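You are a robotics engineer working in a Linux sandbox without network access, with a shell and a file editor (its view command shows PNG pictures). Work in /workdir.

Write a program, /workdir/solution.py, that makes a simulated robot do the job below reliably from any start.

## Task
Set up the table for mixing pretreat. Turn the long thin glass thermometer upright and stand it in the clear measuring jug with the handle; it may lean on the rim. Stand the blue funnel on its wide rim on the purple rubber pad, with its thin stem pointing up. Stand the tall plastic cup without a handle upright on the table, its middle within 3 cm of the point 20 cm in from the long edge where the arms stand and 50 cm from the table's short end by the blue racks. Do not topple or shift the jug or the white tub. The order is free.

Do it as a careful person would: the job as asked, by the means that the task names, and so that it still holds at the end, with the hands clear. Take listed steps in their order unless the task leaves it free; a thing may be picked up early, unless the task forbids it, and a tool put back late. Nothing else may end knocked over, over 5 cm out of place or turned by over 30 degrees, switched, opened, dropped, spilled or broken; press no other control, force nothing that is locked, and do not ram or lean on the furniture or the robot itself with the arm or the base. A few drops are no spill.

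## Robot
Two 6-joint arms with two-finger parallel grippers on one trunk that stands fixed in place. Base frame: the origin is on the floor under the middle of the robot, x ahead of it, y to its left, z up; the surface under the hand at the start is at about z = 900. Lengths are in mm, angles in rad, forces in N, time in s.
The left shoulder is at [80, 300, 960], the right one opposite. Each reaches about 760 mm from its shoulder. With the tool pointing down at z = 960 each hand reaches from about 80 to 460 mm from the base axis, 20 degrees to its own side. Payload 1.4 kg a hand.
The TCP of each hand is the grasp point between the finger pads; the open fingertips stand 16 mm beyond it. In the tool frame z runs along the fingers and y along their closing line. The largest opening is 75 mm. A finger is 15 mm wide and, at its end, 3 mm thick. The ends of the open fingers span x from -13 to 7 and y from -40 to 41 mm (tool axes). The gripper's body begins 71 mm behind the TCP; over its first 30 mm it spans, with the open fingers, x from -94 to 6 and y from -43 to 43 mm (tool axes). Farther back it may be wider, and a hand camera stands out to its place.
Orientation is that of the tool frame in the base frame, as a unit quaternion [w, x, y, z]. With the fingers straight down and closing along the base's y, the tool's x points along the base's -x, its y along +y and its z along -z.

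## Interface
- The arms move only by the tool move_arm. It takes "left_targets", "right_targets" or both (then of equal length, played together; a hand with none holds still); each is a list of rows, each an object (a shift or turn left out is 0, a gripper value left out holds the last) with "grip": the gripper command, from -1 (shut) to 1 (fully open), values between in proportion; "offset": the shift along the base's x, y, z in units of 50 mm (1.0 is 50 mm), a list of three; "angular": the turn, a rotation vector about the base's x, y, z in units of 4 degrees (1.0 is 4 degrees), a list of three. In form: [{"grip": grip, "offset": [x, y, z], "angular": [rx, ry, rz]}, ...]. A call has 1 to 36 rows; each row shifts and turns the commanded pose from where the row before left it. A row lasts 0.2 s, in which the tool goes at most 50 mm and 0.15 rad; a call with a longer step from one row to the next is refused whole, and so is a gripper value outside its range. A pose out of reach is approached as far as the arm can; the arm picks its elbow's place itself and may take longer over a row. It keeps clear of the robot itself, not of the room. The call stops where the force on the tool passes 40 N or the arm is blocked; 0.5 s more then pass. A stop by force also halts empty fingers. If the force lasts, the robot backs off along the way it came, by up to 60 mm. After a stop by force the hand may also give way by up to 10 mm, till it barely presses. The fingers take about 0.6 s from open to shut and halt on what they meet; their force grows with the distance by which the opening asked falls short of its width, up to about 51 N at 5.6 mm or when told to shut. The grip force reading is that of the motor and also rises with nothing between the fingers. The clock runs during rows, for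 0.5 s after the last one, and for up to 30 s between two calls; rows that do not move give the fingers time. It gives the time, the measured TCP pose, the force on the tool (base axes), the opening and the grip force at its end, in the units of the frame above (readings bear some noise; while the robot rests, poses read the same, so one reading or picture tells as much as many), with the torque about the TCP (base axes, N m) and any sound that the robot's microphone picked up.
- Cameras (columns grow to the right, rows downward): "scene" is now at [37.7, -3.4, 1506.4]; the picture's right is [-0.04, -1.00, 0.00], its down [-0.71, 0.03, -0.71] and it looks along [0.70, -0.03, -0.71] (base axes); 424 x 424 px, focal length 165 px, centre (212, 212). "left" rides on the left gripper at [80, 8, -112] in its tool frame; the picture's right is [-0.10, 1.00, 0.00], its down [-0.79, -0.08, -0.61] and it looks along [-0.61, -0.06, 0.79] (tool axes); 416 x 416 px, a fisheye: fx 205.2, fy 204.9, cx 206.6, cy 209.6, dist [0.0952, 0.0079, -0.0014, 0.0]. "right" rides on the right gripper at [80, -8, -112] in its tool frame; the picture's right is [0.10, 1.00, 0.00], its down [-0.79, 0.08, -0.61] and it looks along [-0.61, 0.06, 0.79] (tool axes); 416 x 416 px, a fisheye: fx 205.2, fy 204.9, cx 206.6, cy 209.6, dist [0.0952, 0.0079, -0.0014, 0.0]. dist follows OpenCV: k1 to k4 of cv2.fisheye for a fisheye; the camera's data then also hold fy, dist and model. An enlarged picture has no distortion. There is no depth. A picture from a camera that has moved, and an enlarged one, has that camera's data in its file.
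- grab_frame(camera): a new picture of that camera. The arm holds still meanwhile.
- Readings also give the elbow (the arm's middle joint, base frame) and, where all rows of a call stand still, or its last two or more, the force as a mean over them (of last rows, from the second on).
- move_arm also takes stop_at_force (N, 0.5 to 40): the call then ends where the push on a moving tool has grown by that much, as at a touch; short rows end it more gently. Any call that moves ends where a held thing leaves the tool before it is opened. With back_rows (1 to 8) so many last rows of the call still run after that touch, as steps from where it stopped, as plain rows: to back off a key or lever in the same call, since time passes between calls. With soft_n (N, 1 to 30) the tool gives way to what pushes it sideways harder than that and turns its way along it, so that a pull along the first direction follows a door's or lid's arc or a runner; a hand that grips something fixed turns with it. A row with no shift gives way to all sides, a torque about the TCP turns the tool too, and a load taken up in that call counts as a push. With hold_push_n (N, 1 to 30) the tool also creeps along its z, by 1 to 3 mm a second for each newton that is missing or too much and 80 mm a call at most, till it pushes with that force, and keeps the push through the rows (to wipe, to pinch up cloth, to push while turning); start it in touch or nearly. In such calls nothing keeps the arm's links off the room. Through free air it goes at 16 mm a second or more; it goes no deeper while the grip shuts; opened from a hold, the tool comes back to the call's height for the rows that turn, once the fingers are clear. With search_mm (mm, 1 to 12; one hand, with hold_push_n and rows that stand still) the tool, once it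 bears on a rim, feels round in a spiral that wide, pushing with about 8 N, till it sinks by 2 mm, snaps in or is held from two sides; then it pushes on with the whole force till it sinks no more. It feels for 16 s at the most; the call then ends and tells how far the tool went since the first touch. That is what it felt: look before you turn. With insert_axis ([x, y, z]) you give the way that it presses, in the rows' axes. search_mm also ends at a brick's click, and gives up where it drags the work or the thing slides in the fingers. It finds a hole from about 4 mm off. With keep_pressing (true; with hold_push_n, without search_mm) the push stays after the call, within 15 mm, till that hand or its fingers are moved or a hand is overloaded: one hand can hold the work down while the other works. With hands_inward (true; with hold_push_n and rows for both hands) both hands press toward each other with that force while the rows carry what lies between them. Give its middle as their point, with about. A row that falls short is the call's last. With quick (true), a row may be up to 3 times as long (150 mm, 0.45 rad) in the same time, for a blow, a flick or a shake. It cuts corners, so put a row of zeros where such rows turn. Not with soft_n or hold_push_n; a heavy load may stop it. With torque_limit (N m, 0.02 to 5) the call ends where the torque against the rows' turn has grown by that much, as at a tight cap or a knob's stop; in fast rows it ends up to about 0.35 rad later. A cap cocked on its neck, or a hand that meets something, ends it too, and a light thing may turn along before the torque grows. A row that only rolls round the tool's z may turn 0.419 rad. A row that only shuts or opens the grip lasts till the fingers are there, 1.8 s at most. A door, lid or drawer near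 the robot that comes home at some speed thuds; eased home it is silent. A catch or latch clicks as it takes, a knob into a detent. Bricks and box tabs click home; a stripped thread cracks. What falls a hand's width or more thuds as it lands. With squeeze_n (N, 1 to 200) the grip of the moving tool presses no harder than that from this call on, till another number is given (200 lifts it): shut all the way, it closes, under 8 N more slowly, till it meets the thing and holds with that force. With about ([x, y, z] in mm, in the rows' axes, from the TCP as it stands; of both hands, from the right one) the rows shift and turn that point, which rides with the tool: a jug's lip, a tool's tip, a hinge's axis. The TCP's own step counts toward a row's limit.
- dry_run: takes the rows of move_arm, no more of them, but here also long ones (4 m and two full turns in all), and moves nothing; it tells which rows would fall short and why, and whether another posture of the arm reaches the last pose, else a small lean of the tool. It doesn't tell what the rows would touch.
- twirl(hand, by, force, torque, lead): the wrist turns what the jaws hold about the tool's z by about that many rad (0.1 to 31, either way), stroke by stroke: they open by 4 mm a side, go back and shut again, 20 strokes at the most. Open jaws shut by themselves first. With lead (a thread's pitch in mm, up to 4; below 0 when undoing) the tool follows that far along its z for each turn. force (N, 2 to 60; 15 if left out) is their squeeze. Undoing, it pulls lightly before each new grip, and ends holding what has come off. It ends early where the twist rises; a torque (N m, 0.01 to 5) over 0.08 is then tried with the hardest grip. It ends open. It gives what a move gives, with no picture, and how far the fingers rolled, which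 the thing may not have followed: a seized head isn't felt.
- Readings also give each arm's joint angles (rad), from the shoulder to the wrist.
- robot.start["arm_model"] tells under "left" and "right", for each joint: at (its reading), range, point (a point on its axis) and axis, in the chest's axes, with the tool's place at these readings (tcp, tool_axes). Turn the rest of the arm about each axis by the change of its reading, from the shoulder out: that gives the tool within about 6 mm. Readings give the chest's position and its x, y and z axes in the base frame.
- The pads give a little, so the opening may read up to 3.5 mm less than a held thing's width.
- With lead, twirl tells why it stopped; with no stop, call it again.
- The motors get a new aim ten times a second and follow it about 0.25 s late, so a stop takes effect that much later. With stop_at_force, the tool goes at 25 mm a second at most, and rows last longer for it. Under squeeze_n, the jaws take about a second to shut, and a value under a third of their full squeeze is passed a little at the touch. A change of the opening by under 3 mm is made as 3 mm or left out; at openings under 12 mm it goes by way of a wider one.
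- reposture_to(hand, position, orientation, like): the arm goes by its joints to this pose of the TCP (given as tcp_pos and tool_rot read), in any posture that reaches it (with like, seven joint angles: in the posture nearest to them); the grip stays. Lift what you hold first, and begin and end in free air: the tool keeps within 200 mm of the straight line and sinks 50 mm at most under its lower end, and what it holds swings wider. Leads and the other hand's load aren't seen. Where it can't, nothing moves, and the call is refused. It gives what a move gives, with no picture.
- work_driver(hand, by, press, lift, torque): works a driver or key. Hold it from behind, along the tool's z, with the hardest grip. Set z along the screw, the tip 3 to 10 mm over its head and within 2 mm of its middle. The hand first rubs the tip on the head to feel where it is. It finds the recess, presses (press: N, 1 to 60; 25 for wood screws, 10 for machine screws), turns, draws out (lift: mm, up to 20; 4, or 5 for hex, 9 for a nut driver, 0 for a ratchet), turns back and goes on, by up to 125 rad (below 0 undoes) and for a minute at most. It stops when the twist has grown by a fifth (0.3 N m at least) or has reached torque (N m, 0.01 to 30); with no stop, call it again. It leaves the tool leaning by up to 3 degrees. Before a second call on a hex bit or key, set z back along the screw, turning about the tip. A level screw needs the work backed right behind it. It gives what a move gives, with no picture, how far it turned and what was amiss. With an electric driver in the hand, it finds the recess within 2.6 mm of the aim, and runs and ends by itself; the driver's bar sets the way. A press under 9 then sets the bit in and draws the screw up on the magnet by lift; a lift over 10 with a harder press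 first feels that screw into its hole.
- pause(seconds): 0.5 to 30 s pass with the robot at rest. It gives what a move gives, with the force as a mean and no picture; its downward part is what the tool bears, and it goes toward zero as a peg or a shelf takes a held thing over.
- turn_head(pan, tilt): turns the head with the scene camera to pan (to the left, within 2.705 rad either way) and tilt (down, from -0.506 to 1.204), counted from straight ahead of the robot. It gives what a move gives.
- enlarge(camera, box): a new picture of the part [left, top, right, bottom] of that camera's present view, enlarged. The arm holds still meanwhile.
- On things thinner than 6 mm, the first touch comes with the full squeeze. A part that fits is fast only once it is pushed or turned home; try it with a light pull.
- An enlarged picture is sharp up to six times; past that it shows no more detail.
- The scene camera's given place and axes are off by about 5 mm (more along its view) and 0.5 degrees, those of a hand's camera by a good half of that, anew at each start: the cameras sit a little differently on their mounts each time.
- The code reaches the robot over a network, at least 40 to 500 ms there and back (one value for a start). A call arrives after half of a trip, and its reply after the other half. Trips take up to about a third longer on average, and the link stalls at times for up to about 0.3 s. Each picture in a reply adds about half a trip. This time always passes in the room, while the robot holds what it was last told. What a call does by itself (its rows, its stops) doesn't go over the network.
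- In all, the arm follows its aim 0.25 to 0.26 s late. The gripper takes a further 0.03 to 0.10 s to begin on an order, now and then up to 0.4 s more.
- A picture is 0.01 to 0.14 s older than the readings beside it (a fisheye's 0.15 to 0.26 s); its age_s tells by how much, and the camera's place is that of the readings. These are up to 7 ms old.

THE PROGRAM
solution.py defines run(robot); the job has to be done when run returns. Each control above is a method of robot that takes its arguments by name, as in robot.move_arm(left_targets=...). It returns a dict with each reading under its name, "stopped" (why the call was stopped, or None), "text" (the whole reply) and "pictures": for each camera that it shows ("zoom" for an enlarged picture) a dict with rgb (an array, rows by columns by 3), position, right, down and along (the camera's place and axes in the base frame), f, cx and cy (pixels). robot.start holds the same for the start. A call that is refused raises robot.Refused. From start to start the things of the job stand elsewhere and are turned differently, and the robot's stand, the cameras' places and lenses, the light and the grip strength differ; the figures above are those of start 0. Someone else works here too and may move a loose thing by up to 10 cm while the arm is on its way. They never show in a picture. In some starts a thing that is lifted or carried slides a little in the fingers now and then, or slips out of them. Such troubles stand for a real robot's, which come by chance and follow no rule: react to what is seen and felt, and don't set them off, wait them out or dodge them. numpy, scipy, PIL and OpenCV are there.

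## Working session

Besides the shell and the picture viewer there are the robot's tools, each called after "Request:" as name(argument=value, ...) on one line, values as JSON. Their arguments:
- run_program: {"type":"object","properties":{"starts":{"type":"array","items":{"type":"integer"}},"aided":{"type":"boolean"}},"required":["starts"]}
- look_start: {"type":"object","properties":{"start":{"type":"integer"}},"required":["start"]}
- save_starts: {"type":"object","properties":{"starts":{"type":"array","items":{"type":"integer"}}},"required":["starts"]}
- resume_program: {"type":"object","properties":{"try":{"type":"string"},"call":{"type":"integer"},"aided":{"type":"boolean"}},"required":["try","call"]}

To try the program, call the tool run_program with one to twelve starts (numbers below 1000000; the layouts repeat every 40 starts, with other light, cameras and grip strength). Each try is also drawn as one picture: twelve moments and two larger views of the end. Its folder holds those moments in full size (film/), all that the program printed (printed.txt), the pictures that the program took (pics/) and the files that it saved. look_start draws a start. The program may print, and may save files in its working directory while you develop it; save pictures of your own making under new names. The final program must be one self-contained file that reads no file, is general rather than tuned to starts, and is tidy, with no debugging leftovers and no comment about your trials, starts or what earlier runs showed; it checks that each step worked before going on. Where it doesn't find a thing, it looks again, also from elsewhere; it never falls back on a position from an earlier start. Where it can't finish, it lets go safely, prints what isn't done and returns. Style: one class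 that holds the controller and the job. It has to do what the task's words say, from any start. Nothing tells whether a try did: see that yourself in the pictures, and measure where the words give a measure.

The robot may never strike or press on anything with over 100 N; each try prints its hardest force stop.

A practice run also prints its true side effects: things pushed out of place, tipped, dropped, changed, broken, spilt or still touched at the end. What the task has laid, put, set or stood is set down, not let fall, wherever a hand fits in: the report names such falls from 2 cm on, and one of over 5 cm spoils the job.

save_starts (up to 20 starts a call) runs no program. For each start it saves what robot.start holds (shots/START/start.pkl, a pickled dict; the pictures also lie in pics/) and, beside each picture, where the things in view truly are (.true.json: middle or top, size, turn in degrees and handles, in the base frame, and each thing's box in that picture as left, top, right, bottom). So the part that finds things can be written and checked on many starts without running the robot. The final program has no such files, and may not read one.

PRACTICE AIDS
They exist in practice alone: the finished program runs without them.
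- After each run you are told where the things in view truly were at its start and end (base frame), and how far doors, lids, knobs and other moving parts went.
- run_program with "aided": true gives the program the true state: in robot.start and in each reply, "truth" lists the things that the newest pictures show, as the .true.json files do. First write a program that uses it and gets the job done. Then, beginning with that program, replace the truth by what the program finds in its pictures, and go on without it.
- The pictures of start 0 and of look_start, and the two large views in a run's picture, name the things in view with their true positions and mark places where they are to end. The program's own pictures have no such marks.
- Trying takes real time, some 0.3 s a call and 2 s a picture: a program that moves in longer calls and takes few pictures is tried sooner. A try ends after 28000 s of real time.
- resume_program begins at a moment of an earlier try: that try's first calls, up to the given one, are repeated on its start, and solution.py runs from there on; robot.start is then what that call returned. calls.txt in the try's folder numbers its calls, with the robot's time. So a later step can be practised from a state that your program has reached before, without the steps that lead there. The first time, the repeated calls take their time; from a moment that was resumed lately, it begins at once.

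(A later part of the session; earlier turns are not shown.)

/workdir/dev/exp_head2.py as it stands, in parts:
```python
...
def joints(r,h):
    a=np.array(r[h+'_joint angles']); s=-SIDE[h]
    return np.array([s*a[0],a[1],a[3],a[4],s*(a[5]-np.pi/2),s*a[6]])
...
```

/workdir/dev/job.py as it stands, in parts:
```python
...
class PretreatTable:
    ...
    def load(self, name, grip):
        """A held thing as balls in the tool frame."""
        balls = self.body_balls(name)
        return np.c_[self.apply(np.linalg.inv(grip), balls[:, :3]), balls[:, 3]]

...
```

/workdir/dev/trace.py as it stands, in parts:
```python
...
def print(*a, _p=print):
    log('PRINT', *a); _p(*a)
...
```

```bash
cd /workdir && cat src/a_head.py src/f_move.py src/e_plan.py
```

```text
"""Sets the table for mixing pretreat: thermometer into the jug, funnel onto the pad, cup onto its spot.

Lengths are in mm and angles in radians unless a name or comment says degrees.
"""
import itertools

import cv2
import numpy as np
from scipy.optimize import least_squares, minimize
from scipy.spatial.transform import Rotation

UP = np.array([0.0, 0.0, 1.0])
TABLE_Z = 900.0
TABLE_DEPTH = 766.0
WORK_LENGTH = 1000.0            # of free table, from the short end to the sleeve press
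PRESS_TOP = 1045.0
SPOT_IN, SPOT_ALONG = 200.0, 500.0

# Turned things as (radius, height) from the foot up.
PROFILE = {
    'cup': [(35.0, 0.0), (47.0, 136.0), (48.7, 138.5)],
    'funnel': [(57.5, 0.0), (57.5, 4.0), (8.0, 70.0), (5.6, 125.0)],
    'jug': [(50.0, 0.0), (60.0, 145.0)],
    'tub': [(31.0, 0.0), (43.0, 98.0), (47.0, 98.1), (47.0, 108.0)],
}
# The room that they take up, with handle or tab, as cylinders (radius, top).
ENVELOPE = {'cup': [(50, 141)], 'tub': [(49, 110)], 'jug': [(112, 147)],
            'funnel': [(78, 8), (50, 30), (30, 60), (12, 126)]}
JUG_PARTS = [(0, 62), (-42, 32), (87, 26)]      # body, spout and handle as (distance toward the handle, radius)
# How well an outline has to show to the scene camera, and to a hand's camera.
MIN_MERIT = {'cup': 0.6, 'jug': 0.58, 'tub': 0.45, 'rod': 0.35}
SIGHT_MERIT = {'cup': 0.38, 'funnel': 0.45, 'rod': 0.45}
GLARE = 263.5                   # a view's brightness from which on the picture is washed out
PAD_SIZE = (150.0, 85.0, 12.0)
ROD_LENGTH, ROD_RADIUS, SHAFT_RADIUS = 300.0, 5.0, 4.2
BULB_AT, COLLAR_AT = 8.5, 281.5     # from the thermometer's lower end

SIDE = {'left': 1.0, 'right': -1.0}
JOINT_LOW = np.array([-2.0, -1.51, 0.42, -1.51, -1.51, -2.035])
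JOINT_HIGH = np.array([2.0, 2.035, 2.95, 1.51, 1.51, 2.035])
JOINT_RESERVE = np.array([0.1, 0.1, 0.25, 0.16, 0.16, 0.2])  # that a plan should leave to the limits
JOINT_SWAY = np.array([3.0, 3.0, 2.0, 1.0, 1.0, 0.5])        # how much each joint counts in a path's length
JOINT_FRICTION = np.array([0.001, 0.013, 0.010, 0.009, 0.0015, 0.001])
# The independent ways in which the true joint angles stray from their readings, one standard deviation each.
PLAY_MODES = np.radians([[0.5, 0, 0, 0, 0, 0], [0, 2.5, -3.3, 2.8, 0, 0], [0, 0.45, 0.2, 0, 0, 0],
                         [0, 0, 0, 1.1, 0, 0], [0.35, 0, 0, 0, 1.8, 0], [0, 0, 0, 0, 0, 3.5]])
FLEX = np.array([0, -0.5, 1, -0.5, 0, 0])                    # hardly moves the tool of a stretched arm
WRIST_TO_TCP = np.array([44.0, 0.0, 166.3])
HOME = np.array([1.22, -0.30, 1.20, 1.00, 0.0, 0.0])         # hand high and out to the side
FOLDED = [(-0.45, 1.55, 1.45), (-0.55, 1.35, 1.45)]          # shoulder, elbow and wrist on the way there
LOOKOUT = (0.0, 1.25, 1.4)                                   # and with the hand's camera over the table
MAX_OPENING = 75.0

# The hand as balls (x, y, z, radius) in the tool frame; a finger's y counts from its inner face.
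FINGER_BALLS = np.array([(0, 1, 9, 7), (-4, 3, -8, 11), (-12, 6, -27, 18), (-14, 10, -52, 20),
                         (-55, 8, -55, 24)], float)
HAND_BALLS = np.array([(-44, 0, -95, 50), (-44, 0, -135, 40), (-44, 0, -166, 42), (-88, 0, -166, 36),
                       (45, 0, -120, 20), (80, 0, -112, 18)], float)
ARM_RADIUS = 40.0

OPENING = {'cup': 28.0, 'funnel': 50.0, 'rod': 36.0}
SQUEEZE = {'cup': 25.0, 'funnel': 20.0, 'rod': 22.0}
MAY_MOVE = 100.0                # how far someone else may shift a thing
CARRY_LIFT = {'cup': 30.0, 'funnel': 45.0, 'rod': 30.0}     # a funnel that slides down the fingers has to clear the pad
ROD_LEAN, ROD_OFF_MIDDLE = np.radians(5.5), 35.0
JUG_FLOOR = 4.0
OVER_JUG = 185.0                # of the thermometer's lower end, from the jug's floor
# A thing that stands too far from the arms' axes for a sure grip is first drawn nearer: with the shut fingers
# as far as these reach, and beyond that with the thermometer as a rake.
FAR = {'cup': 700.0, 'funnel': 752.0}
FINGER_REACH = 772.0
SWEPT_AT = {'cup': (41.0, 66.0), 'funnel': (7.5, 90.0)}     # radius and height, low enough for it not to tip
STOPOVER_COST = 6.0
MAX_TRANSFERS, MAX_SWEEPS = 12, 16                          # of one thing

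THINGS = ('pad', 'rod', 'funnel', 'cup', 'jug', 'tub')
TASKS = {'cup': 'the cup does not stand on its spot', 'funnel': 'the funnel does not stand on the pad',
         'rod': 'the thermometer does not stand in the jug'}


class PretreatTable:
    """Looks at the table, plans one transfer, makes it, and looks again till all three things stand right."""

    class Trouble(Exception):
        """A step didn't work out."""

    def __init__(self, robot):
        self.robot = robot
        self.mishaps = self.Trouble, robot.Refused, ValueError      # the last from a fit that breaks down
        self.reading = robot.start
        self.aim = {hand: self.read_pose(hand) for hand in SIDE}    # the commanded poses
        self.play = {hand: np.zeros(6) for hand in SIDE}            # true joint angles less their readings
        self.head_error = np.zeros(6)
        self.head_tilt = self.lens = self.corner = self.inward = None
        self.handle = None                                          # the ways that the jug's handle may point
        self.scene, self.last_seen = {}, {}                         # the things' places, now and at earlier looks
        self.laid = {name: [] for name in TASKS}                    # the places that each thing was brought to
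        self.sweep_limit = dict.fromkeys(FAR, FINGER_REACH)         # how far off the fingers still get beside a thing
        self.grips, self.grip_costs = {}, {}
        for name, grips in (('cup', self.cup_grips()), ('funnel', self.funnel_grips()), ('rod', self.rod_grips())):
            self.grips[name], self.grip_costs[name] = (np.array(column) for column in zip(*grips))
        self.mistrust = {(name, hand): np.zeros(len(grips)) for name, grips in self.grips.items() for hand in SIDE}

    # ------------------------------------------------------------------ moving

    def read_pose(self, hand):
        w, x, y, z = self.reading[hand + '_tool_rot']
        pose = self.shift(self.reading[hand + '_tcp_pos'])
        pose[:3, :3] = Rotation.from_quat([x, y, z, w]).as_matrix()
        return pose

    def read_joints(self, hand):
        a, mirror = self.reading[hand + '_joint angles'], -SIDE[hand]
        return np.array([mirror * a[0], a[1], a[3], a[4], mirror * (a[5] - np.pi / 2), mirror * a[6]])

    def true_joints(self, hand):
        return self.read_joints(hand) + self.play[hand]

    def true_pose(self, hand):
        return self.tool_pose(hand, self.true_joints(hand))

    @staticmethod
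    def steps(poses):
        """The shifts and the turns (rotation vectors) from each pose to the next."""
        turns = Rotation.from_matrix(poses[1:, :3, :3] @ np.swapaxes(poses[:-1, :3, :3], 1, 2))
        return np.diff(poses[:, :3, 3], axis=0), turns.as_rotvec()

    def between(self, a, b, share):
        """The pose that lies this share of the way from a to b."""
        (offset,), (twist,) = self.steps(np.array([a, b]))
        pose = self.shift(a[:3, 3] + share * offset)
        pose[:3, :3] = Rotation.from_rotvec(share * twist).as_matrix() @ a[:3, :3]
        return pose

    def send(self, hand, rows, **options):
        self.reading = self.robot.move_arm(**{hand + '_targets': rows}, **options)
        if self.reading['stopped'] or 'out of reach' in self.reading['text']:
            self.aim[hand] = self.read_pose(hand)
            raise self.Trouble(f"the {hand} arm stopped: {self.reading['stopped'] or 'out of reach'}")

    def command(self, hand, poses, pace):
        """Leads the commanded pose through these poses, with a soft start and end, at that share of the top speed."""
        poses = np.array([self.aim[hand], *poses])
        offsets, twists = self.steps(poses)
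        lengths = np.maximum(np.linalg.norm(offsets, axis=1) / 50, np.linalg.norm(twists, axis=1) / 0.15) + 1e-9
        marks = np.append(0, lengths.cumsum())
        count = int(1.35 * marks[-1] / pace) + 1
        times = np.linspace(0, 1, count + 1)
        progress = times - 0.33 * np.sin(2 * np.pi * times) / (2 * np.pi)
        at = np.interp(marks[-1] * progress, marks, np.arange(len(poses)))
        legs = np.minimum(at.astype(int), len(poses) - 2)
        stops = np.array([self.between(poses[k], poses[k + 1], t - k) for k, t in zip(legs, at)])
        rows = [{'offset': (offset / 50).tolist(), 'angular': (np.degrees(twist) / 4).tolist()}
                for offset, twist in zip(*self.steps(stops))]
        self.aim[hand] = poses[-1]
        for first in range(0, count, 36):
            self.send(hand, rows[first:first + 36])

    def follow(self, hand, path, pace):
        """Moves along a path of true joint angles, leading the joints by a part of what friction holds them back."""
        if path is None:
            raise self.Trouble(f'no clear way for the {hand} arm')
        lead, aims = np.zeros(6), []
        for before, q in zip(path, path[1:]):
            lead = np.clip(lead + q - before, -0.6 * JOINT_FRICTION, 0.6 * JOINT_FRICTION)
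            aims.append(np.clip(q - self.play[hand] + lead, JOINT_LOW - 0.02, JOINT_HIGH + 0.02))
        self.command(hand, self.tool_pose(hand, np.array(aims)), pace)

    def reachable(self, hand, pose):
        return not np.isnan(self.joints_for(hand, pose)[0])

    def attainable(self, hand, pose):
        """The pose or, where it lies just beyond the arm, one close by that the arm gets to."""
        for back in (0, 3, -3, 6, -6, 10, -10, 15, -15):
            if self.reachable(hand, self.drawn_back(hand, pose, 0, back)):
                return self.drawn_back(hand, pose, 0, back)
        raise self.Trouble(f'a pose is beyond the {hand} arm')

    def slide(self, hand, pose, pace=0.25):
        """Moves the tool straight to a true pose nearby."""
        start, pose = self.true_pose(hand), self.attainable(hand, pose)
        path = self.joints_for(hand, np.array([self.between(start, pose, share) for share in np.linspace(0.1, 1, 10)]))
        self.follow(hand, np.vstack([self.true_joints(hand), path[~np.isnan(path[:, 0])]]), pace)

    def settle(self, hand, pose, tolerance=2.0, tries=4):
        """Moves to a true pose nearby, and nudges each joint that friction leaves short of it."""
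        pose = self.attainable(hand, pose)
        self.slide(hand, pose)
        wanted = self.joints_for(hand, pose)
        for _ in range(tries):
            if np.linalg.norm((self.true_pose(hand) - pose)[:3, 3]) < tolerance:
                break
            short = wanted - self.true_joints(hand)
            short -= FLEX * short[2] * np.clip(2.5 - 2.5 * wanted[2], 0, 1)
            aim = np.nan_to_num(self.joints_for(hand, self.aim[hand]) - self.read_joints(hand))
            way = np.sign(short) * (np.abs(short) > 0.0012)
            lead = np.where(way != 0, short + way * np.maximum(aim * way, 0.6 * JOINT_FRICTION), aim)
            aims = np.clip(self.read_joints(hand) + lead, JOINT_LOW - 0.02, JOINT_HIGH + 0.02)
            self.command(hand, [self.tool_pose(hand, aims)], 0.25)

    def open_to(self, hand, opening):
        self.send(hand, [{'grip': 2 * opening / MAX_OPENING - 1}, {}], squeeze_n=200)

    def shut(self, hand, force):
        self.send(hand, [{'grip': -1}] + [{}] * 6, squeeze_n=force)

    def width(self, hand):
        return self.reading[hand + '_width']

    def fix_aim(self, hand):
        """Commands the pose that the hand is at outright, so that the commanded pose is known again."""
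        pose = self.tool_pose(hand, self.read_joints(hand))
        x, y, z, w = Rotation.from_matrix(pose[:3, :3]).as_quat()
        self.reading = self.robot.reposture_to(hand=hand, position=pose[:3, 3].tolist(), orientation=[w, x, y, z])
        self.aim[hand] = pose

    def empty_path(self, hand, end):
        """Joint angles that take the empty hand from where it is to that posture, or None."""
        return self.free_path(hand, self.true_joints(hand), end, self.obstacles(self.scene), self.width(hand))

    def go_home(self, hand):
        """Takes the empty hand up and out of the way."""
        path = self.empty_path(hand, self.home(hand))
        if path is None:
            q = self.true_joints(hand)
            back = self.joints_for(hand, self.drawn_back(hand, self.true_pose(hand), 50, 50))
            path = self.through([q, q if np.isnan(back[0]) else back, np.append(q[0], HOME[1:]), self.home(hand)], 0.04)
        self.follow(hand, path, 0.9)
        self.fix_aim(hand)

    def wake(self):
        """Folds both arms back from the table and swings them out of the scene camera's view."""
        for hand in SIDE:
            self.open_to(hand, 20)
            pose = self.read_pose(hand)
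            if pose[2, 3] < 1000:
                self.command(hand, [self.drawn_back(hand, pose, 10, 45)], 0.6)
            start = self.read_joints(hand)
            shapes = [np.array([start[0], *shape, 0, 0]) for shape in (*FOLDED, HOME[1:4])]
            self.follow(hand, self.through([start, *shapes, self.home(hand)], 0.04), 0.9)
            self.fix_aim(hand)

    # ------------------------------------------------------------------ grips
    # A grip is the tool's pose in the thing's own frame; each comes with a cost that is low for a sure one.

    def facing(self, tilt):
        """The tool pointing along x and down by that many degrees, closing sideways, its camera underneath."""
        return self.turn(1, np.radians(90.0 + tilt))

    def cup_grips(self):
        """The cup is wider than the jaws open, so it is pinched by its wall, one finger inside the rim."""
        for side, tilt in itertools.product((1, -1), (15, 18, 22, 26, 32, 40, 50, 60, 70)):
            slope = np.tan(np.radians(tilt))
            depth = min(17.0, 30 * slope)
            corner = [(depth / slope - min(depth * slope, 13)) / 2, 0, -depth]
            wall = self.shift([0, side * 47.3, 140]) @ self.turn(0, -side * np.radians(5))
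            pose = wall @ self.shift(corner) @ self.facing(tilt) @ self.shift([-6.5, 0, -16])
            yield pose, (17 - depth) ** 2 / 8 + abs(tilt - 45) / 60

    def funnel_grips(self):
        """The funnel is taken by its stem."""
        for tilt, short in itertools.product((0, 4, 8, 14, 22, 32, 45, 60, 75), (2, 9)):
            height = 106 + max(0, 10 - tilt)
            pose = self.shift([0, 0, height]) @ self.facing(tilt) @ self.shift([0, 0, -short])
            yield pose, abs(tilt - 30) / 30 + (short / 4) ** 2

    def rod_grips(self):
        """The thermometer is taken from above, with the fingertips down on the table."""
        choices = (45, 90, 150, 205, 230, 255), (40, 50, 62, 75, 90, 103), (-8, 0, 8), (0, np.pi)
        for at, tilt, lean, flip in itertools.product(*choices):
            sine, cosine = np.sin(np.radians(tilt)), np.cos(np.radians(tilt))
            beyond = 16 - (ROD_RADIUS - 0.5 - 6.5 * abs(cosine)) / sine
< truncated lines 273-322 >
... self.key_poses(name, hand, frames[f], grips[g], in_jug)])
        costs[g, f] = self.effort(hand, q, cylinders, OPENING[name])
        return costs.min(1), frames[costs.argmin(1)]

    # ------------------------------------------------------------------ planning
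    # A transfer names a thing, a hand, a grip, the thing's frames 'from' and 'to', and its new place.
    # A place is a foot on the table; for the thermometer and the pad it is a point and a direction.

    def room_for(self, name, place, scene, *skip):
        """How much room a thing has at a place on the table."""
        balls = self.body_balls(name)
        centres = self.apply(self.frames_at(name, place)[0], balls[:, :3])
        to_edge = np.inf if 'pad' in skip else self.edge_gap(centres).min()
        return min(self.gaps(centres, balls[:, 3], self.obstacles(scene, name, *skip)), to_edge)

    def destination(self, name, scene):
        """Where a thing is to end, or None while that place is taken."""
        if name == 'rod':
            return (scene['jug'], UP) if 'jug' in scene else None
        if name == 'funnel':
            free = 'pad' in scene and self.room_for(name, scene['pad'][0], scene, 'pad') > 0
            return scene['pad'][0] if free else None
        spot = self.on_table(SPOT_IN, SPOT_ALONG)
        nearby = [spot] + list(spot + 12 * self.heading(np.arange(8) * np.pi / 4))
        return next((place for place in nearby if self.room_for(name, place, scene) > 10), None)

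    def stopovers(self, name, scene):
        """Free places where a thing can be set down for a new grip or for the other hand, the handiest first."""
        if name == 'rod':
            ways = self.heading(np.arange(12) * np.pi / 6)
            places = [(p + ROD_RADIUS * UP - 200 * way, way) for p in self.grid(60, 60) for way in ways]
            costs = [np.linalg.norm(held - self.mount('right')) + 0.5 * np.linalg.norm(held - self.mount('left'))
                     - 80 * way @ self.heading(self.bearing('right', held))
                     for held, way in ((end + 220 * way, way) for end, way in places)]
        else:
            places = self.grid(85, 45)
            costs = [sum(abs(np.linalg.norm(p - self.mount(hand)) - 520) for hand in SIDE)
                     + 0.3 * np.linalg.norm(p - scene[name]) for p in places]
        order = np.argsort(costs + 75 * np.array([self.brink(name, place) for place in places]))
        return (places[k] for k in order if self.room_for(name, places[k], scene) > 35)

    def brink(self, name, place):
        """A cost for a place so near the table's edge that the thing could go over if it slipped there."""
        middle = place[0] + ROD_LENGTH / 2 * place[1] if name == 'rod' else place
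        return max(115 - self.edge_gap(middle), 0) / 25

    @staticmethod
    def stands(name, place):
        """Whether this is the thermometer, and upright."""
        return name == 'rod' and place[1][2] > 0.5

    def site(self, name, place, scene):
        """The rating of every grip of either hand on a thing at that place."""
        in_jug = self.stands(name, place)
        frames = self.frames_in_jug(place[0]) if in_jug else self.frames_at(name, place)
        cylinders = self.obstacles(scene, name)
        return {hand: self.rate(name, hand, frames, self.grips[name], cylinders, in_jug) for hand in SIDE}

    def transfers(self, name, source, target, place):
        """The cheapest transfer of each hand between two rated sites."""
        options = []
        for hand in SIDE:
            costs = source[hand][0] + target[hand][0] + self.grip_costs[name] + self.mistrust[name, hand]
            k = costs.argmin()
            options.append({'cost': costs[k], 'name': name, 'hand': hand, 'number': k, 'grip': self.grips[name][k],
                            'from': source[hand][1][k], 'to': target[hand][1][k], 'place': place})
        return sorted((t for t in options if np.isfinite(t['cost'])), key=lambda t: t['cost'])

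    def load(self, name, grip):
        """A held thing as balls in the tool frame."""
        balls = self.body_balls(name)
        return np.c_[self.apply(np.linalg.inv(grip), balls[:, :3]), balls[:, 3]]

    def carry_path(self, transfer, scene):
        """Joint angles from the lifted thing to above its new place, or None."""
        name, hand, grip = transfer['name'], transfer['hand'], transfer['grip']
        start = self.key_poses(name, hand, transfer['from'], grip, False)[2]
        end = self.key_poses(name, hand, transfer['to'], grip, self.stands(name, transfer['place']))[2]
        cylinders, load = self.obstacles(scene, name), self.load(name, grip)
        if name == 'rod':
            return self.low_path(hand, self.joints_for(hand, start), self.joints_for(hand, end), cylinders, load)
        return self.level_path(hand, start, end, cylinders, load)

    def toll(self, transfer, scene):
        """What the ways to, with and from the thing add to a transfer's cost; inf where one of them is blocked.

        A transfer with no place is a rake, whose way is sought once the thermometer is in the hand.
        """
        name, hand, grip = transfer['name'], transfer['hand'], transfer['grip']
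        if transfer['place'] is None:
            return 0.0
        in_jug = self.stands(name, transfer['place'])
        after = {**scene, name: transfer['place']}
        for frame, things, standing in ((transfer['from'], scene, False), (transfer['to'], after, in_jug)):
            waiting = self.joints_for(hand, self.key_poses(name, hand, frame, grip, standing)[1])
            if self.free_path(hand, self.home(hand), waiting, self.obstacles(things), OPENING[name]) is None:
                return np.inf
        path = self.carry_path(transfer, scene)
        if path is None:
            return np.inf
        rise = 0.0 if in_jug else np.ptp(self.tool_pose(hand, path)[:, 2, 3])
        return rise / 40 + (name == 'cup') * (rise / 25) ** 2

    def route(self, name, scene, target, place):
        """The cost of bringing a thing to a rated site, directly or by way of a stopover, and the first transfer."""
        source, best = self.site(name, scene[name], scene), (np.inf, None)
        for direct in self.transfers(name, source, target, place):
            if direct['cost'] < best[0]:
                best = min(best, (direct['cost'] + self.toll(direct, scene), direct), key=lambda route: route[0])
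        ends_reached = all(any(np.isfinite(site[hand][0]).any() for hand in SIDE) for site in (source, target))
        if best[0] < STOPOVER_COST + 3 or not ends_reached:
            return best
        routes = []
        for stop in itertools.islice(self.stopovers(name, scene), 60):
            middle, repeats = self.site(name, stop, scene), sum(np.allclose(stop, used) for used in self.laid[name])
            extra = STOPOVER_COST + self.brink(name, stop) + 4 * repeats
            legs = zip(self.transfers(name, source, middle, stop), self.transfers(name, middle, target, place)[:1])
            routes += [(first['cost'] + second['cost'] + extra, first, second) for first, second in legs]
            if len(routes) > 8:
                break
        for cost, first, second in sorted(routes, key=lambda route: route[0])[:4]:
            if cost < best[0]:
                cost += self.toll(first, scene)
            if cost < best[0]:
                cost += self.toll(second, {**scene, name: first['place']})
            if cost < best[0]:
                best = cost, first
        return best

    def best_order(self, names, scene, known):
        """The cost of the best order in which to place these things (100 for each left out), and its first transfer."""
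        if names not in known:
            options = [(100.0 * len(names), None)]
            for name in names:
                place = self.destination(name, scene)
                if place is None:
                    continue
                cost, first = self.route(name, scene, self.site(name, place, scene), place)
                if np.isfinite(cost):
                    rest = tuple(n for n in names if n != name)
                    after = self.best_order(rest, {**scene, name: place}, known)[0]
                    options.append((cost + after + 0.5 * len(rest) * (name == 'rod'), first))
            known[names] = min(options, key=lambda option: option[0])
        return known[names]

    def next_transfer(self, names):
        """The transfer to make now, or None.

        Where things are in the way, it makes do with less room round the jug, or sets one aside, even a placed one.
        """
        options = [self.best_order(names, self.scene, {})]
        if options[0][0] >= 100 and self.handle is None and 'jug' in self.scene:
            self.handle = self.find_handle(self.view_round(self.scene['jug'], 150, 145), self.scene['jug'])
            return self.next_transfer(names)
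        for name in (*names, *(name for name in ('cup', 'funnel') if self.is_done(name))):
            if min(cost for cost, _ in options) < 100:
                break
            source = self.site(name, self.scene[name], self.scene)
            places = list(itertools.islice(self.stopovers(name, self.scene), 120))
            asides = (t for place in places[::8]
                      for t in self.transfers(name, source, self.site(name, place, self.scene), place)[:1])
            unplaced = names if name in names else (*names, name)
            for first in itertools.islice((t for t in asides if np.isfinite(self.toll(t, self.scene))), 5):
                after = self.best_order(unplaced, {**self.scene, name: first['place']}, {})[0]
                options.append((first['cost'] + STOPOVER_COST + after, first))
                if after < 100:
                    break
        return min(options, key=lambda option: option[0])[1]

    def sweep_poses(self, name, hand, side, slant, overlap):
        """Poses of shut fingers that come beside a thing and push it sideways and nearer; and where it ends."""
        (radius, height), foot, stroke = SWEPT_AT[name], self.scene[name], 2.0 * overlap - 14
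        drawn = overlap - 0.8 * stroke
        track = np.array([(-60, -16), (overlap, -10), (overlap, 1), (drawn, stroke), (drawn - 60, stroke - 20)])
        frame = self.shift(foot) @ self.turn(2, self.bearing(hand, foot) + side * slant)
        tips = self.shift(np.c_[track[:, 0], side * (track[:, 1] - radius), np.full(len(track), height)])
        poses = frame @ tips @ self.facing(5) @ self.turn(2, side * np.pi / 2) @ self.shift([-7, 0, -16])
        return poses, self.apply(frame, stroke * np.array([[-0.33, side, 0]]))[0]

    def best_sweep(self, name, hand, sides):
        """The sweep of this hand that brings a thing the most nearer and leaves it room, or None."""
        cylinders, foot, options = self.obstacles(self.scene, name), self.scene[name], []
        for side, slant, overlap in itertools.product(sides, np.radians(np.arange(-9, 20, 3)), range(14, 46, 2)):
            poses, place = self.sweep_poses(name, hand, side, slant, overlap)
            q = self.joints_for(hand, poses)
            if not np.isnan(q).any() and self.clearance(hand, q, cylinders, 0).min() > 8:
                room = min(self.room_for(name, p, self.scene) for p in (place, (foot + place) / 2))
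                gain = np.linalg.norm(foot - self.mount(hand)) - np.linalg.norm(place - self.mount(hand))
                if room > 10 and gain > 2:
                    worth = gain * min(room + 20, 70) / (1 + self.brink(name, place))
                    options.append({'worth': worth, 'name': name, 'hand': hand, 'side': side, 'poses': poses})
        return max(options, key=lambda sweep: sweep['worth'], default=None)

    def next_sweep(self, names):
        """A sweep for one of these things that stands too far off for a sure grip, or None."""
        for name in names:
            distance, hand = self.remoteness(self.scene[name])
            sweep = self.best_sweep(name, hand, (1, -1)) if FAR[name] < distance < self.sweep_limit[name] else None
            if sweep is not None:
                return sweep
        return None

    def rakes(self, name, hand):
        """Ways for the level thermometer to slide in slanted behind a thing, draw it nearer and back off.

        Gives the thermometer's frames on the way, a cost that falls with the gain, and where the thing ends.
        """
        (radius, height), foot = SWEPT_AT[name], self.scene[name]
        scene = {other: place for other, place in self.scene.items() if other != 'rod'}
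        balls, cylinders = self.body_balls('rod'), self.obstacles(scene, name, 'rod')
        ends = [self.turn(2, np.pi), self.shift([-ROD_LENGTH, 0, 0])]
        for side, slant, stroke in itertools.product((1, -1), np.radians((25, 35, 45, 55)), (50, 90, 130)):
            frame, drawn = self.shift(foot) @ self.turn(2, self.bearing(hand, foot) + side * slant), 0.27 * stroke
            tips = np.array([(-70, -35), (45, -35), (45, -5), (45 - drawn, stroke - 5), (25 - drawn, stroke - 40)])
            track = frame @ self.shift(np.c_[tips[:, 0], side * (tips[:, 1] - radius), np.full(len(tips), height)])
            passed = np.array([(-drawn, stroke, 0), (0, stroke, 0), (-drawn / 2, stroke / 2, 0)])
            places = self.apply(frame, passed * [1, side, 1])
            room = min(self.room_for(name, place, scene, 'rod') for place in places)
            if room > 12 and self.gaps(self.apply(track @ ends[0], balls[:, :3]), balls[:, 3], cylinders).min() > 25:
                cost = (max(self.remoteness(places[0])[0] - FAR[name], -20) / 12 + max(40 - room, 0) / 10
                        + 2 * self.brink(name, places[0]))
                for end, spin in itertools.product(ends, np.radians((-90, -75, -60, 60, 75, 90))):
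                    yield track @ end @ self.turn(0, spin), cost, places[0]

    def rate_rakes(self, name, hand, grips):
        """For each grip on the thermometer, the cost of the best rake (inf if there is none), and that rake."""
        rakes, costs = list(self.rakes(name, hand)), [np.full(len(grips), np.inf)]
        cylinders = self.obstacles(self.scene, 'rod')
        for track, cost, _ in rakes:
            costs.append(cost + self.effort(hand, self.joints_for(hand, track[:, None] @ grips), cylinders, 10))
        return np.min(costs, 0), [[None, *rakes][k] for k in np.argmin(costs, 0)]

    def next_rake(self, names):
        """A transfer in which the thermometer rakes one of these things nearer, or is laid ready for that; or None."""
        for name in names:
            target = {hand: self.rate_rakes(name, hand, self.grips['rod']) for hand in SIDE}
            first = self.route('rod', self.scene, target, None)[1]
            if first is not None and first['place'] is None:
                return {**first, 'raked': name, 'place': self.scene['rod'], 'to': first['from']}
            if first is not None:
                return first
        return None
```

```bash
cd /workdir && cat dev/trace.py | head -120; python3 - <<'E'
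import pickle
j=pickle.load(open('runs/048_start4024/joints.pkl','rb'))
print(type(j),len(j)); print(j[0] if isinstance(j,list) else list(j.items())[:1])
E
```

```text
import pickle, copy, time as _time
_STATES = []
np.set_printoptions(precision=1, suppress=True, linewidth=200)
_LOG = []; _VIEWS = []
def log(*a): _LOG.append(' '.join(str(x) for x in a))
class Spy:
    def __init__(s, r): s._r = r; s.n = 0; s.truth = {}
    def __getattr__(s, k):
        v = getattr(s._r, k)
        if k in ('start', 'Refused'): return v
        def f(**kw):
            s.n += 1; o = v(**kw)
            if o.get('truth'): s.truth.update({t['name']: t for t in o['truth']})
            return o
        return f
NAMES = {'cup': 'plastic cup', 'funnel': 'funnel', 'rod': 'lab thermometer', 'jug': 'measuring jug', 'pad': 'rubber pad'}
_JOINTS = []
class Traced(PretreatTable):
    fits = []
    def command(s, h, poses, pace):
        q0 = s.read_joints(h); super().command(h, poses, pace); p = s.play[h]; s.play[h] = 0 * p; _JOINTS.append((s.robot.n, h, q0, s.joints_for(h, s.aim[h]), s.read_joints(h), s.reading[h + '_contact_force'], s.width(h))); s.play[h] = p
    def tr(s, n):
        t = s.robot.truth.get(NAMES[n]); return '' if t is None else 'TRUE %s y%s t%s z%s' % (t['centre'], t.get('yaw'), t.get('tilt'), t.get('foot_top_z'))
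    def L(s, *a): log('#%d %.0fs' % (s.robot.n, s.reading['clock']), *a)
    def survey(s):
        super().survey(); s.L('SURVEY', {k: (v if isinstance(v, np.ndarray) else np.hstack([v[0], 100 * v[1]])).round().astype(int).tolist() for k, v in s.scene.items()}, [n for n in TASKS if s.is_done(n)])
    def make(s, t):
        g = t['grip']; s.L('MAKE', t['name'], t['hand'], 'cost %.1f tilt %.0f' % (t['cost'], np.degrees(np.arcsin(-g[2, 2]))), g[:3, 3], 'to', np.hstack(t['place'])); super().make(t)
    def draw_nearer(s, t):
        s.L('SWEEP', t['name'], t['hand'], t['side'], 'worth %.0f' % (t['worth'] / 70), 'D %.0f' % np.hypot(*(s.scene[t['name']] - s.mount(t['hand']))[:2])); super().draw_nearer(t)
    def view_from(s, h, b):
        v = super().view_from(h, b); s.L('  gauge', h, np.degrees(s.play[h]), (np.array(s.fit[1]) * 100).round()); return v
    def revise(s, t):
        a = t['number']; super().revise(t); s.L('  REVISE', a, t['number'], 'cost %.1f' % t['cost'])
    def best_fit(s, view, outlines, starts, model, *a):
        x, m = super().best_fit(view, outlines, starts, model, *a); s.fit = x, m; s.fits.append((x, m))
        _VIEWS.append((s.robot.n, (view['rgb'] - 12).clip(0, 255).astype(np.uint8), view['hidden'], np.vstack([s.project(v, p) for v, p, _ in model(x, x)]))); return x, m
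    def fit_marks(s, view, marks, spread, *a):
        x, lee, m = super().fit_marks(view, marks, spread, *a); s.fit = x, m; s.seen = m
        if view['dist'] is None: _VIEWS.append((s.robot.n, (view['rgb'] - 12).clip(0, 255).astype(np.uint8), view['hidden'], s.project(view, np.vstack([marks(x), marks(0 * x)]))))
        return x, lee, m
    def sight_upright(s, h, n, d):
        a = s.true_pose(h); r = super().sight_upright(h, n, d); x, m = s.fit
        s.L('  sight', np.degrees(s.strayed(h, x[:6])), x[6:], (np.array(m) * 100).round(), 'tcp moves', (s.tool_pose(h, s.read_joints(h) + s.strayed(h, x[:6])) - a)[:3, 3], s.tr(n)); return r
    def sight_rod(s, h, d):
        a = s.true_pose(h); r = super().sight_rod(h, d); x, m = s.fit
        p = s.play[h] if r is None else r[0]; s.L('  sight', np.degrees(p), 'NONE' if r is None else (r[1][0] - s.scene['rod'][0])[:2], s.seen, (np.array(m) * 100).round(), 'tcp moves', (s.tool_pose(h, s.read_joints(h) + p) - a)[:3, 3], s.tr('rod')); return r
    def sight_held(s, h, n, g):
        s.fits = []; r = super().sight_held(h, n, g); f = s.true_pose(h) @ np.linalg.inv(g if r is None else r)
        s.L('  held', *[np.r_[x[:3], np.degrees(x[3:]), 100 * m[0]].round().astype(int) for x, m in s.fits], r is not None, 'foot', f[:3, 3], 'tilt %.0f' % np.degrees(np.arccos(f[2, 2])), 'w', s.width(h), s.tr(n)); return r
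    def sight_again(s, n, h):
        a = s.scene[n]; r = super().sight_again(n, h); s.L('  %s at' % n, s.scene[n][:2], s.scene[n][:2] - a[:2], s.tr(n)); return r
    def rake(s, t):
        s.L('  RAKE', t['raked']); super().rake(t); s.L('  raked to', s.scene[t['raked']])
    def sight_held_rod(s, h, g, j):
        r = super().sight_held_rod(h, g, j); x, m = s.fit; f = s.true_pose(h) @ np.linalg.inv(r[0])
        s.L('  rod', x[:3], np.degrees(x[3:]), r[1], 'end-jug', f[:3, 3] - s.scene['jug'], 'way', f[:2, 0] * 100, 'mid', f[:3, 3] + 150 * f[:3, 0], s.tr('rod')[:27]); return r
    def settle(s, h, p, *a):
        n = s.robot.n; super().settle(h, p, *a); s.L('    settle', p[:3, 3], 'err', (s.true_pose(h) - p)[:3, 3], 'calls', s.robot.n - n, )
    def touch_down(s, h, p):
        n = s.robot.n; r = super().touch_down(h, p); s.L('    touch', r, p[:3, 3], 'err', (s.true_pose(h) - p)[:3, 3], 'calls', s.robot.n - n); return r
    def shut(s, h, f):
        super().shut(h, f); s.L('  shut w', s.width(h), s.reading[h + '_gripper_force'])
    def hand_view(s, h):
        v = super().hand_view(h); _STATES.append((s.robot.n, h, dict(v, rgb=v['rgb'].astype(np.float16)), copy.deepcopy({k: getattr(s, k) for k in ('scene', 'play', 'corner', 'inward')}), {k: x for k, x in s.reading.items() if k != 'pictures'})); return v
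    def recover(s, t):
        s.L('RECOVER', s.reading['stopped'], [l for l in s.reading['text'].split('\n') if 'reach' in l]); super().recover(t)
def print(*a, _p=print):
    log('PRINT', *a); _p(*a)
def run(robot, job=None):
    try: (job or Traced.run)(Traced(Spy(robot)))
    finally:
        open('log.txt', 'w').write('\n'.join(_LOG) + '\n'); pickle.dump(_VIEWS, open('views.pkl', 'wb')); pickle.dump(_JOINTS, open('joints.pkl', 'wb')); pickle.dump(_STATES, open('states.pkl', 'wb'))
<class 'list'> 137
(2, 'left', array([-0.005     ,  0.136     ,  2.061     ,  0.93      ,  0.00679633,
        0.005     ]), array([-0.00263587, -0.04719273,  2.21088044,  0.96191609,  0.0080212 ,
        0.00529996]), array([-2.00000000e-03, -4.00000000e-02,  2.19900000e+00,  9.67000000e-01,
        6.79632679e-03,  7.00000000e-03]), [3.3, -0.7, 0.1], 19.8)
```

```bash
cd /workdir && grep -n "^#6[0-9] \|^#7[0-9] \|^#8[01] \|^#9[0-9] " runs/048_start4024/log.txt | cut -c1-330; ls runs/048_start4024/pics | sed -n 15,50p
```

```text
16:#60 114s SURVEY {'pad': [618, 322, 912, -50, 87, 0], 'rod': [430, -141, 905, 23, 97, 0], 'funnel': [648, -65, 900], 'cup': [806, 332, 900], 'jug': [655, -336, 900], 'tub': [875, -23, 900]} []
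17:#60 114s SWEEP cup left -1 worth 16 D 747
18:#63 123s   sight [-0.2  4.5 -5.1  5.3  0.7  0.3] [1.3 0.2] [61. 98. 33.] tcp moves [-1.9 -0.8  1.6] 
19:#64 128s     settle [728.8 392.8 967.4] err [-1.3  0.4 -0.6] calls 1
20:#65 128s   sight [-0.2  4.  -4.5  4.8  0.7  0.3] [-2.8 -0.5] [47. 81.  8.] tcp moves [-1.3 -0.3  4.1] 
22:#68 135s RECOVER stopped in row 4 (left hand): the force on the tool passed its limit at 40 N (the readings are from after the stop); the commanded pose is now the measured one []
23:#73 143s SURVEY {'pad': [618, 322, 912, -50, 87, 0], 'rod': [430, -141, 905, 23, 97, 0], 'funnel': [648, -65, 900], 'cup': [806, 332, 900], 'jug': [655, -336, 900], 'tub': [875, -23, 900]} []
24:#73 143s SWEEP cup left -1 worth 16 D 747
25:#76 152s   sight [-0.2  4.5 -5.1  5.2  0.7  0.3] [1.4 0.4] [63. 98. 39.] tcp moves [-1.9 -0.7  1.3] 
26:#77 157s     settle [728.9 393.  967.4] err [-0.3  1.2  1.2] calls 1
27:#78 157s   sight [-0.2  4.  -4.5  4.6  0.6  0.2] [-2.5 -0.5] [46. 79. 10.] tcp moves [-1.3 -0.3  4.2] 
29:#81 164s RECOVER stopped in row 2 (left hand): the force on the tool passed its limit at 40 N (the readings are from after the stop); the commanded pose is now the measured one []
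33:#90 186s     settle [728.9 392.8 967.4] err [-1.1  1.6  1.9] calls 1
34:#91 186s   sight [-0.2  4.  -4.5  4.7  0.6  0.1] [-1.9 -0.5] [48. 79. 10.] tcp moves [-1.1  0.1  3.8] 
35:#94 194s     settle [821.2 390.3 967.4] err [-0.6 -0.3 35.3] calls 3
018_left.json
018_left.png
024_right.json
024_right.png
028_zoom.json
028_zoom.png
029_zoom.json
029_zoom.png
030_zoom.json
030_zoom.png
031_zoom.json
031_zoom.png
032_zoom.json
032_zoom.png
034_zoom.json
034_zoom.png
035_zoom.json
035_zoom.png
036_zoom.json
036_zoom.png
037_zoom.json
037_zoom.png
038_zoom.json
038_zoom.png
039_zoom.json
039_zoom.png
040_zoom.json
040_zoom.png
041_zoom.json
041_zoom.png
046_left.json
046_left.png
048_left.json
048_left.png
052_zoom.json
052_zoom.png
```

```bash
cd /workdir && sed -n 16,48p runs/048_start4024/log.txt | cut -c1-250; python3 - <<'E'
import pickle, numpy as np
np.set_printoptions(precision=3,suppress=True,linewidth=200)
j=pickle.load(open('runs/048_start4024/joints.pkl','rb'))
for n,h,q0,qa,q1,f,w in j:
    if 44<=n<=101: print(n,h,'aim',qa,'got',q1,'F',f)
E
```

```text
#60 114s SURVEY {'pad': [618, 322, 912, -50, 87, 0], 'rod': [430, -141, 905, 23, 97, 0], 'funnel': [648, -65, 900], 'cup': [806, 332, 900], 'jug': [655, -336, 900], 'tub': [875, -23, 900]} []
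#60 114s SWEEP cup left -1 worth 16 D 747
#63 123s   sight [-0.2  4.5 -5.1  5.3  0.7  0.3] [1.3 0.2] [61. 98. 33.] tcp moves [-1.9 -0.8  1.6] 
#64 128s     settle [728.8 392.8 967.4] err [-1.3  0.4 -0.6] calls 1
#65 128s   sight [-0.2  4.  -4.5  4.8  0.7  0.3] [-2.8 -0.5] [47. 81.  8.] tcp moves [-1.3 -0.3  4.1] 
PRINT Drawing the cup nearer: the left arm stopped: stopped in row 4 (left hand): the force on the tool passed its limit at 40 N (the readings are from after the stop); the commanded pose is now the measured one
#68 135s RECOVER stopped in row 4 (left hand): the force on the tool passed its limit at 40 N (the readings are from after the stop); the commanded pose is now the measured one []
#73 143s SURVEY {'pad': [618, 322, 912, -50, 87, 0], 'rod': [430, -141, 905, 23, 97, 0], 'funnel': [648, -65, 900], 'cup': [806, 332, 900], 'jug': [655, -336, 900], 'tub': [875, -23, 900]} []
#73 143s SWEEP cup left -1 worth 16 D 747
#76 152s   sight [-0.2  4.5 -5.1  5.2  0.7  0.3] [1.4 0.4] [63. 98. 39.] tcp moves [-1.9 -0.7  1.3] 
#77 157s     settle [728.9 393.  967.4] err [-0.3  1.2  1.2] calls 1
#78 157s   sight [-0.2  4.  -4.5  4.6  0.6  0.2] [-2.5 -0.5] [46. 79. 10.] tcp moves [-1.3 -0.3  4.2] 
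PRINT Drawing the cup nearer: the left arm stopped: stopped in row 2 (left hand): the force on the tool passed its limit at 40 N (the readings are from after the stop); the commanded pose is now the measured one
#81 164s RECOVER stopped in row 2 (left hand): the force on the tool passed its limit at 40 N (the readings are from after the stop); the commanded pose is now the measured one []
#86 172s SURVEY {'pad': [618, 322, 912, -50, 87, 0], 'rod': [430, -141, 905, 23, 97, 0], 'funnel': [648, -65, 900], 'cup': [806, 332, 900], 'jug': [655, -336, 900], 'tub': [875, -23, 900]} []
#86 172s SWEEP cup left -1 worth 16 D 747
#89 181s   sight [-0.2  4.5 -5.   5.2  0.7  0.4] [1.4 0.2] [62. 99. 35.] tcp moves [-2.1 -1.2  1.4] 
#90 186s     settle [728.9 392.8 967.4] err [-1.1  1.6  1.9] calls 1
#91 186s   sight [-0.2  4.  -4.5  4.7  0.6  0.1] [-1.9 -0.5] [48. 79. 10.] tcp moves [-1.1  0.1  3.8] 
#94 194s     settle [821.2 390.3 967.4] err [-0.6 -0.3 35.3] calls 3
#102 210s SURVEY {'pad': [618, 322, 912, -50, 87, 0], 'rod': [430, -141, 905, 23, 97, 0], 'funnel': [648, -65, 900], 'cup': [796, 278, 900], 'jug': [655, -336, 900], 'tub': [875, -23, 900]} []
#102 210s SWEEP cup left 1 worth 21 D 736
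#105 221s   sight [-0.3  3.7 -4.3  4.5  0.5  1.7] [-1.1 -1.7] [61. 16. 52.] tcp moves [-3.5  0.4  7.9] 
#107 226s     settle [720.1 210.4 967.4] err [-0.1 -0.1  0.7] calls 2
#108 226s   sight [-0.3  3.3 -4.   4.   0.7  2.1] [-4.   1.8] [58.  0. 24.] tcp moves [-0.7 -0.3  3.7] 
#111 234s     settle [818.1 220.2 967.4] err [ -1.1  -0.1 -30.8] calls 3
#119 252s SURVEY {'pad': [618, 322, 912, -50, 87, 0], 'rod': [430, -141, 905, 23, 97, 0], 'funnel': [648, -65, 900], 'cup': [780, 344, 900], 'jug': [655, -336, 900], 'tub': [875, -23, 900]} []
#119 252s SWEEP cup left 1 worth 19 D 721
#122 262s   sight [-0.3  4.1 -4.9  4.6  0.4  1.9] [-0.8 -1.3] [75. 86. 68.] tcp moves [-1.9 -0.1  8.3] 
#123 268s     settle [722.5 260.6 967.4] err [-2.6 -0.9  0.8] calls 1
#124 268s   sight [-0.3  3.5 -4.2  3.9  0.5  1.7] [-0.6  1.2] [45. 51. 28.] tcp moves [-1.5  0.   3.7] 
#125 272s     settle [803.3 290.5 967.4] err [-1.8 -1.1  1.5] calls 1
#133 287s SURVEY {'pad': [618, 321, 912, -50, 87, 0], 'rod': [430, -141, 905, 23, 97, 0], 'funnel': [648, -65, 900], 'cup': [759, 375, 900], 'jug': [655, -336, 900], 'tub': [875, -23, 900]} []
46 left aim [ 0.315  0.499  1.751 -0.662  0.141 -1.565] got [ 0.319  0.487  1.745 -0.651  0.14  -1.562] F [-0.1, -0.5, 2.1]
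48 left aim [ 0.302  0.853  1.511 -0.787  0.117 -1.565] got [ 0.305  0.843  1.517 -0.778  0.122 -1.562] F [-0.2, 0.6, 1.6]
50 left aim [ 0.275  1.362  0.499 -0.262  0.09  -1.568] got [ 0.278  1.346  0.503 -0.279  0.094 -1.566] F [-15.2, -2.9, 1.9]
51 left aim [ 0.272  1.371  0.499 -0.25   0.088 -1.57 ] got [ 0.278  1.363  0.525 -0.258  0.094 -1.567] F [-8.7, -1.7, -2.9]
52 left aim [ 0.27   1.336  0.499 -0.283  0.085 -1.57 ] got [ 0.274  1.358  0.49  -0.267  0.093 -1.567] F [10.9, 3.6, -1.7]
53 left aim [ 0.257  1.328  0.549 -0.293  0.072 -1.57 ] got [ 0.262  1.353  0.538 -0.286  0.084 -1.567] F [10.3, 2.6, -1.2]
54 left aim [ 0.169  1.007  1.195 -0.619 -0.015 -1.577] got [ 0.171  1.028  1.19  -0.609 -0.016 -1.576] F [2.1, 0.7, -1.9]
55 left aim [ 0.21   0.784  1.638 -0.838  0.026 -1.573] got [ 0.206  0.806  1.623 -0.822  0.021 -1.573] F [10.2, 1.6, -3.7]
56 left aim [ 1.226 -0.375  1.266  0.933 -0.013 -0.005] got [ 1.225 -0.368  1.262  0.934 -0.01  -0.009] F [1.8, -0.1, -2.4]
62 left aim [ 0.271  0.494  1.758 -0.663  0.221 -1.557] got [ 0.271  0.485  1.744 -0.644  0.213 -1.55 ] F [-0.2, 0.6, 2.9]
64 left aim [ 0.256  0.845  1.53  -0.802  0.196 -1.559] got [ 0.258  0.833  1.543 -0.794  0.199 -1.559] F [-6.4, -0.8, 3.6]
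66 left aim [ 0.214  1.397  0.431 -0.234  0.155 -1.562] got [ 0.216  1.36   0.482 -0.278  0.161 -1.56 ] F [-15.5, -4.0, 0.5]
67 left aim [ 0.213  1.404  0.431 -0.218  0.151 -1.563] got [ 0.216  1.356  0.45  -0.298  0.152 -1.573] F [-5.2, -1.1, 1.9]
69 left aim [ 1.224 -0.377  1.285  0.922 -0.012 -0.005] got [ 1.257 -0.29   1.093  1.019  0.065  0.005] F [1.4, 0.3, 4.3]
75 left aim [ 0.271  0.494  1.758 -0.663  0.221 -1.557] got [ 0.274  0.485  1.742 -0.648  0.218 -1.553] F [3.2, 1.6, 2.1]
77 left aim [ 0.256  0.845  1.528 -0.799  0.197 -1.558] got [ 0.26   0.834  1.531 -0.784  0.204 -1.553] F [-6.0, -0.9, 1.4]
79 left aim [ 0.202  1.398  0.428 -0.232  0.092 -1.566] got [ 0.208  1.37   0.452 -0.264  0.105 -1.562] F [-15.1, -2.3, 0.5]
80 left aim [ 0.196  1.408  0.428 -0.215  0.079 -1.569] got [ 0.204  1.375  0.459 -0.279  0.082 -1.576] F [-2.3, 1.0, 0.3]
82 left aim [ 1.224 -0.377  1.284  0.924 -0.012 -0.003] got [ 1.23  -0.332  1.185  0.97   0.014 -0.002] F [2.2, 0.1, 2.6]
88 left aim [ 0.271  0.494  1.758 -0.663  0.221 -1.557] got [ 0.276  0.478  1.756 -0.651  0.217 -1.55 ] F [-5.2, -1.8, 2.7]
90 left aim [ 0.256  0.846  1.528 -0.799  0.196 -1.559] got [ 0.26   0.829  1.536 -0.782  0.199 -1.552] F [-5.2, -1.3, 0.7]
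92 left aim [ 0.214  1.37   0.482 -0.26   0.156 -1.558] got [ 0.216  1.353  0.489 -0.276  0.161 -1.555] F [-14.1, -2.2, 1.2]
93 left aim [ 0.213  1.38   0.482 -0.249  0.152 -1.561] got [ 0.215  1.361  0.536 -0.267  0.152 -1.557] F [1.6, 0.3, -1.4]
94 left aim [ 0.213  1.331  0.482 -0.294  0.158 -1.561] got [ 0.215  1.325  0.485 -0.29   0.159 -1.559] F [-17.6, -4.2, 1.7]
95 left aim [ 0.196  1.334  0.561 -0.303  0.138 -1.559] got [ 0.201  1.335  0.56  -0.302  0.145 -1.56 ] F [-6.2, -0.7, 0.3]
96 left aim [ 0.114  0.989  1.233 -0.644  0.056 -1.567] got [ 0.117  1.009  1.223 -0.627  0.065 -1.564] F [7.9, 1.7, -1.5]
97 left aim [ 0.163  0.775  1.655 -0.853  0.106 -1.562] got [ 0.159  0.787  1.655 -0.841  0.101 -1.562] F [2.6, -0.9, -0.1]
98 left aim [ 1.224 -0.378  1.272  0.924 -0.012 -0.001] got [ 1.213 -0.374  1.276  0.915 -0.016 -0.01 ] F [1.1, 0.7, 2.0]
```

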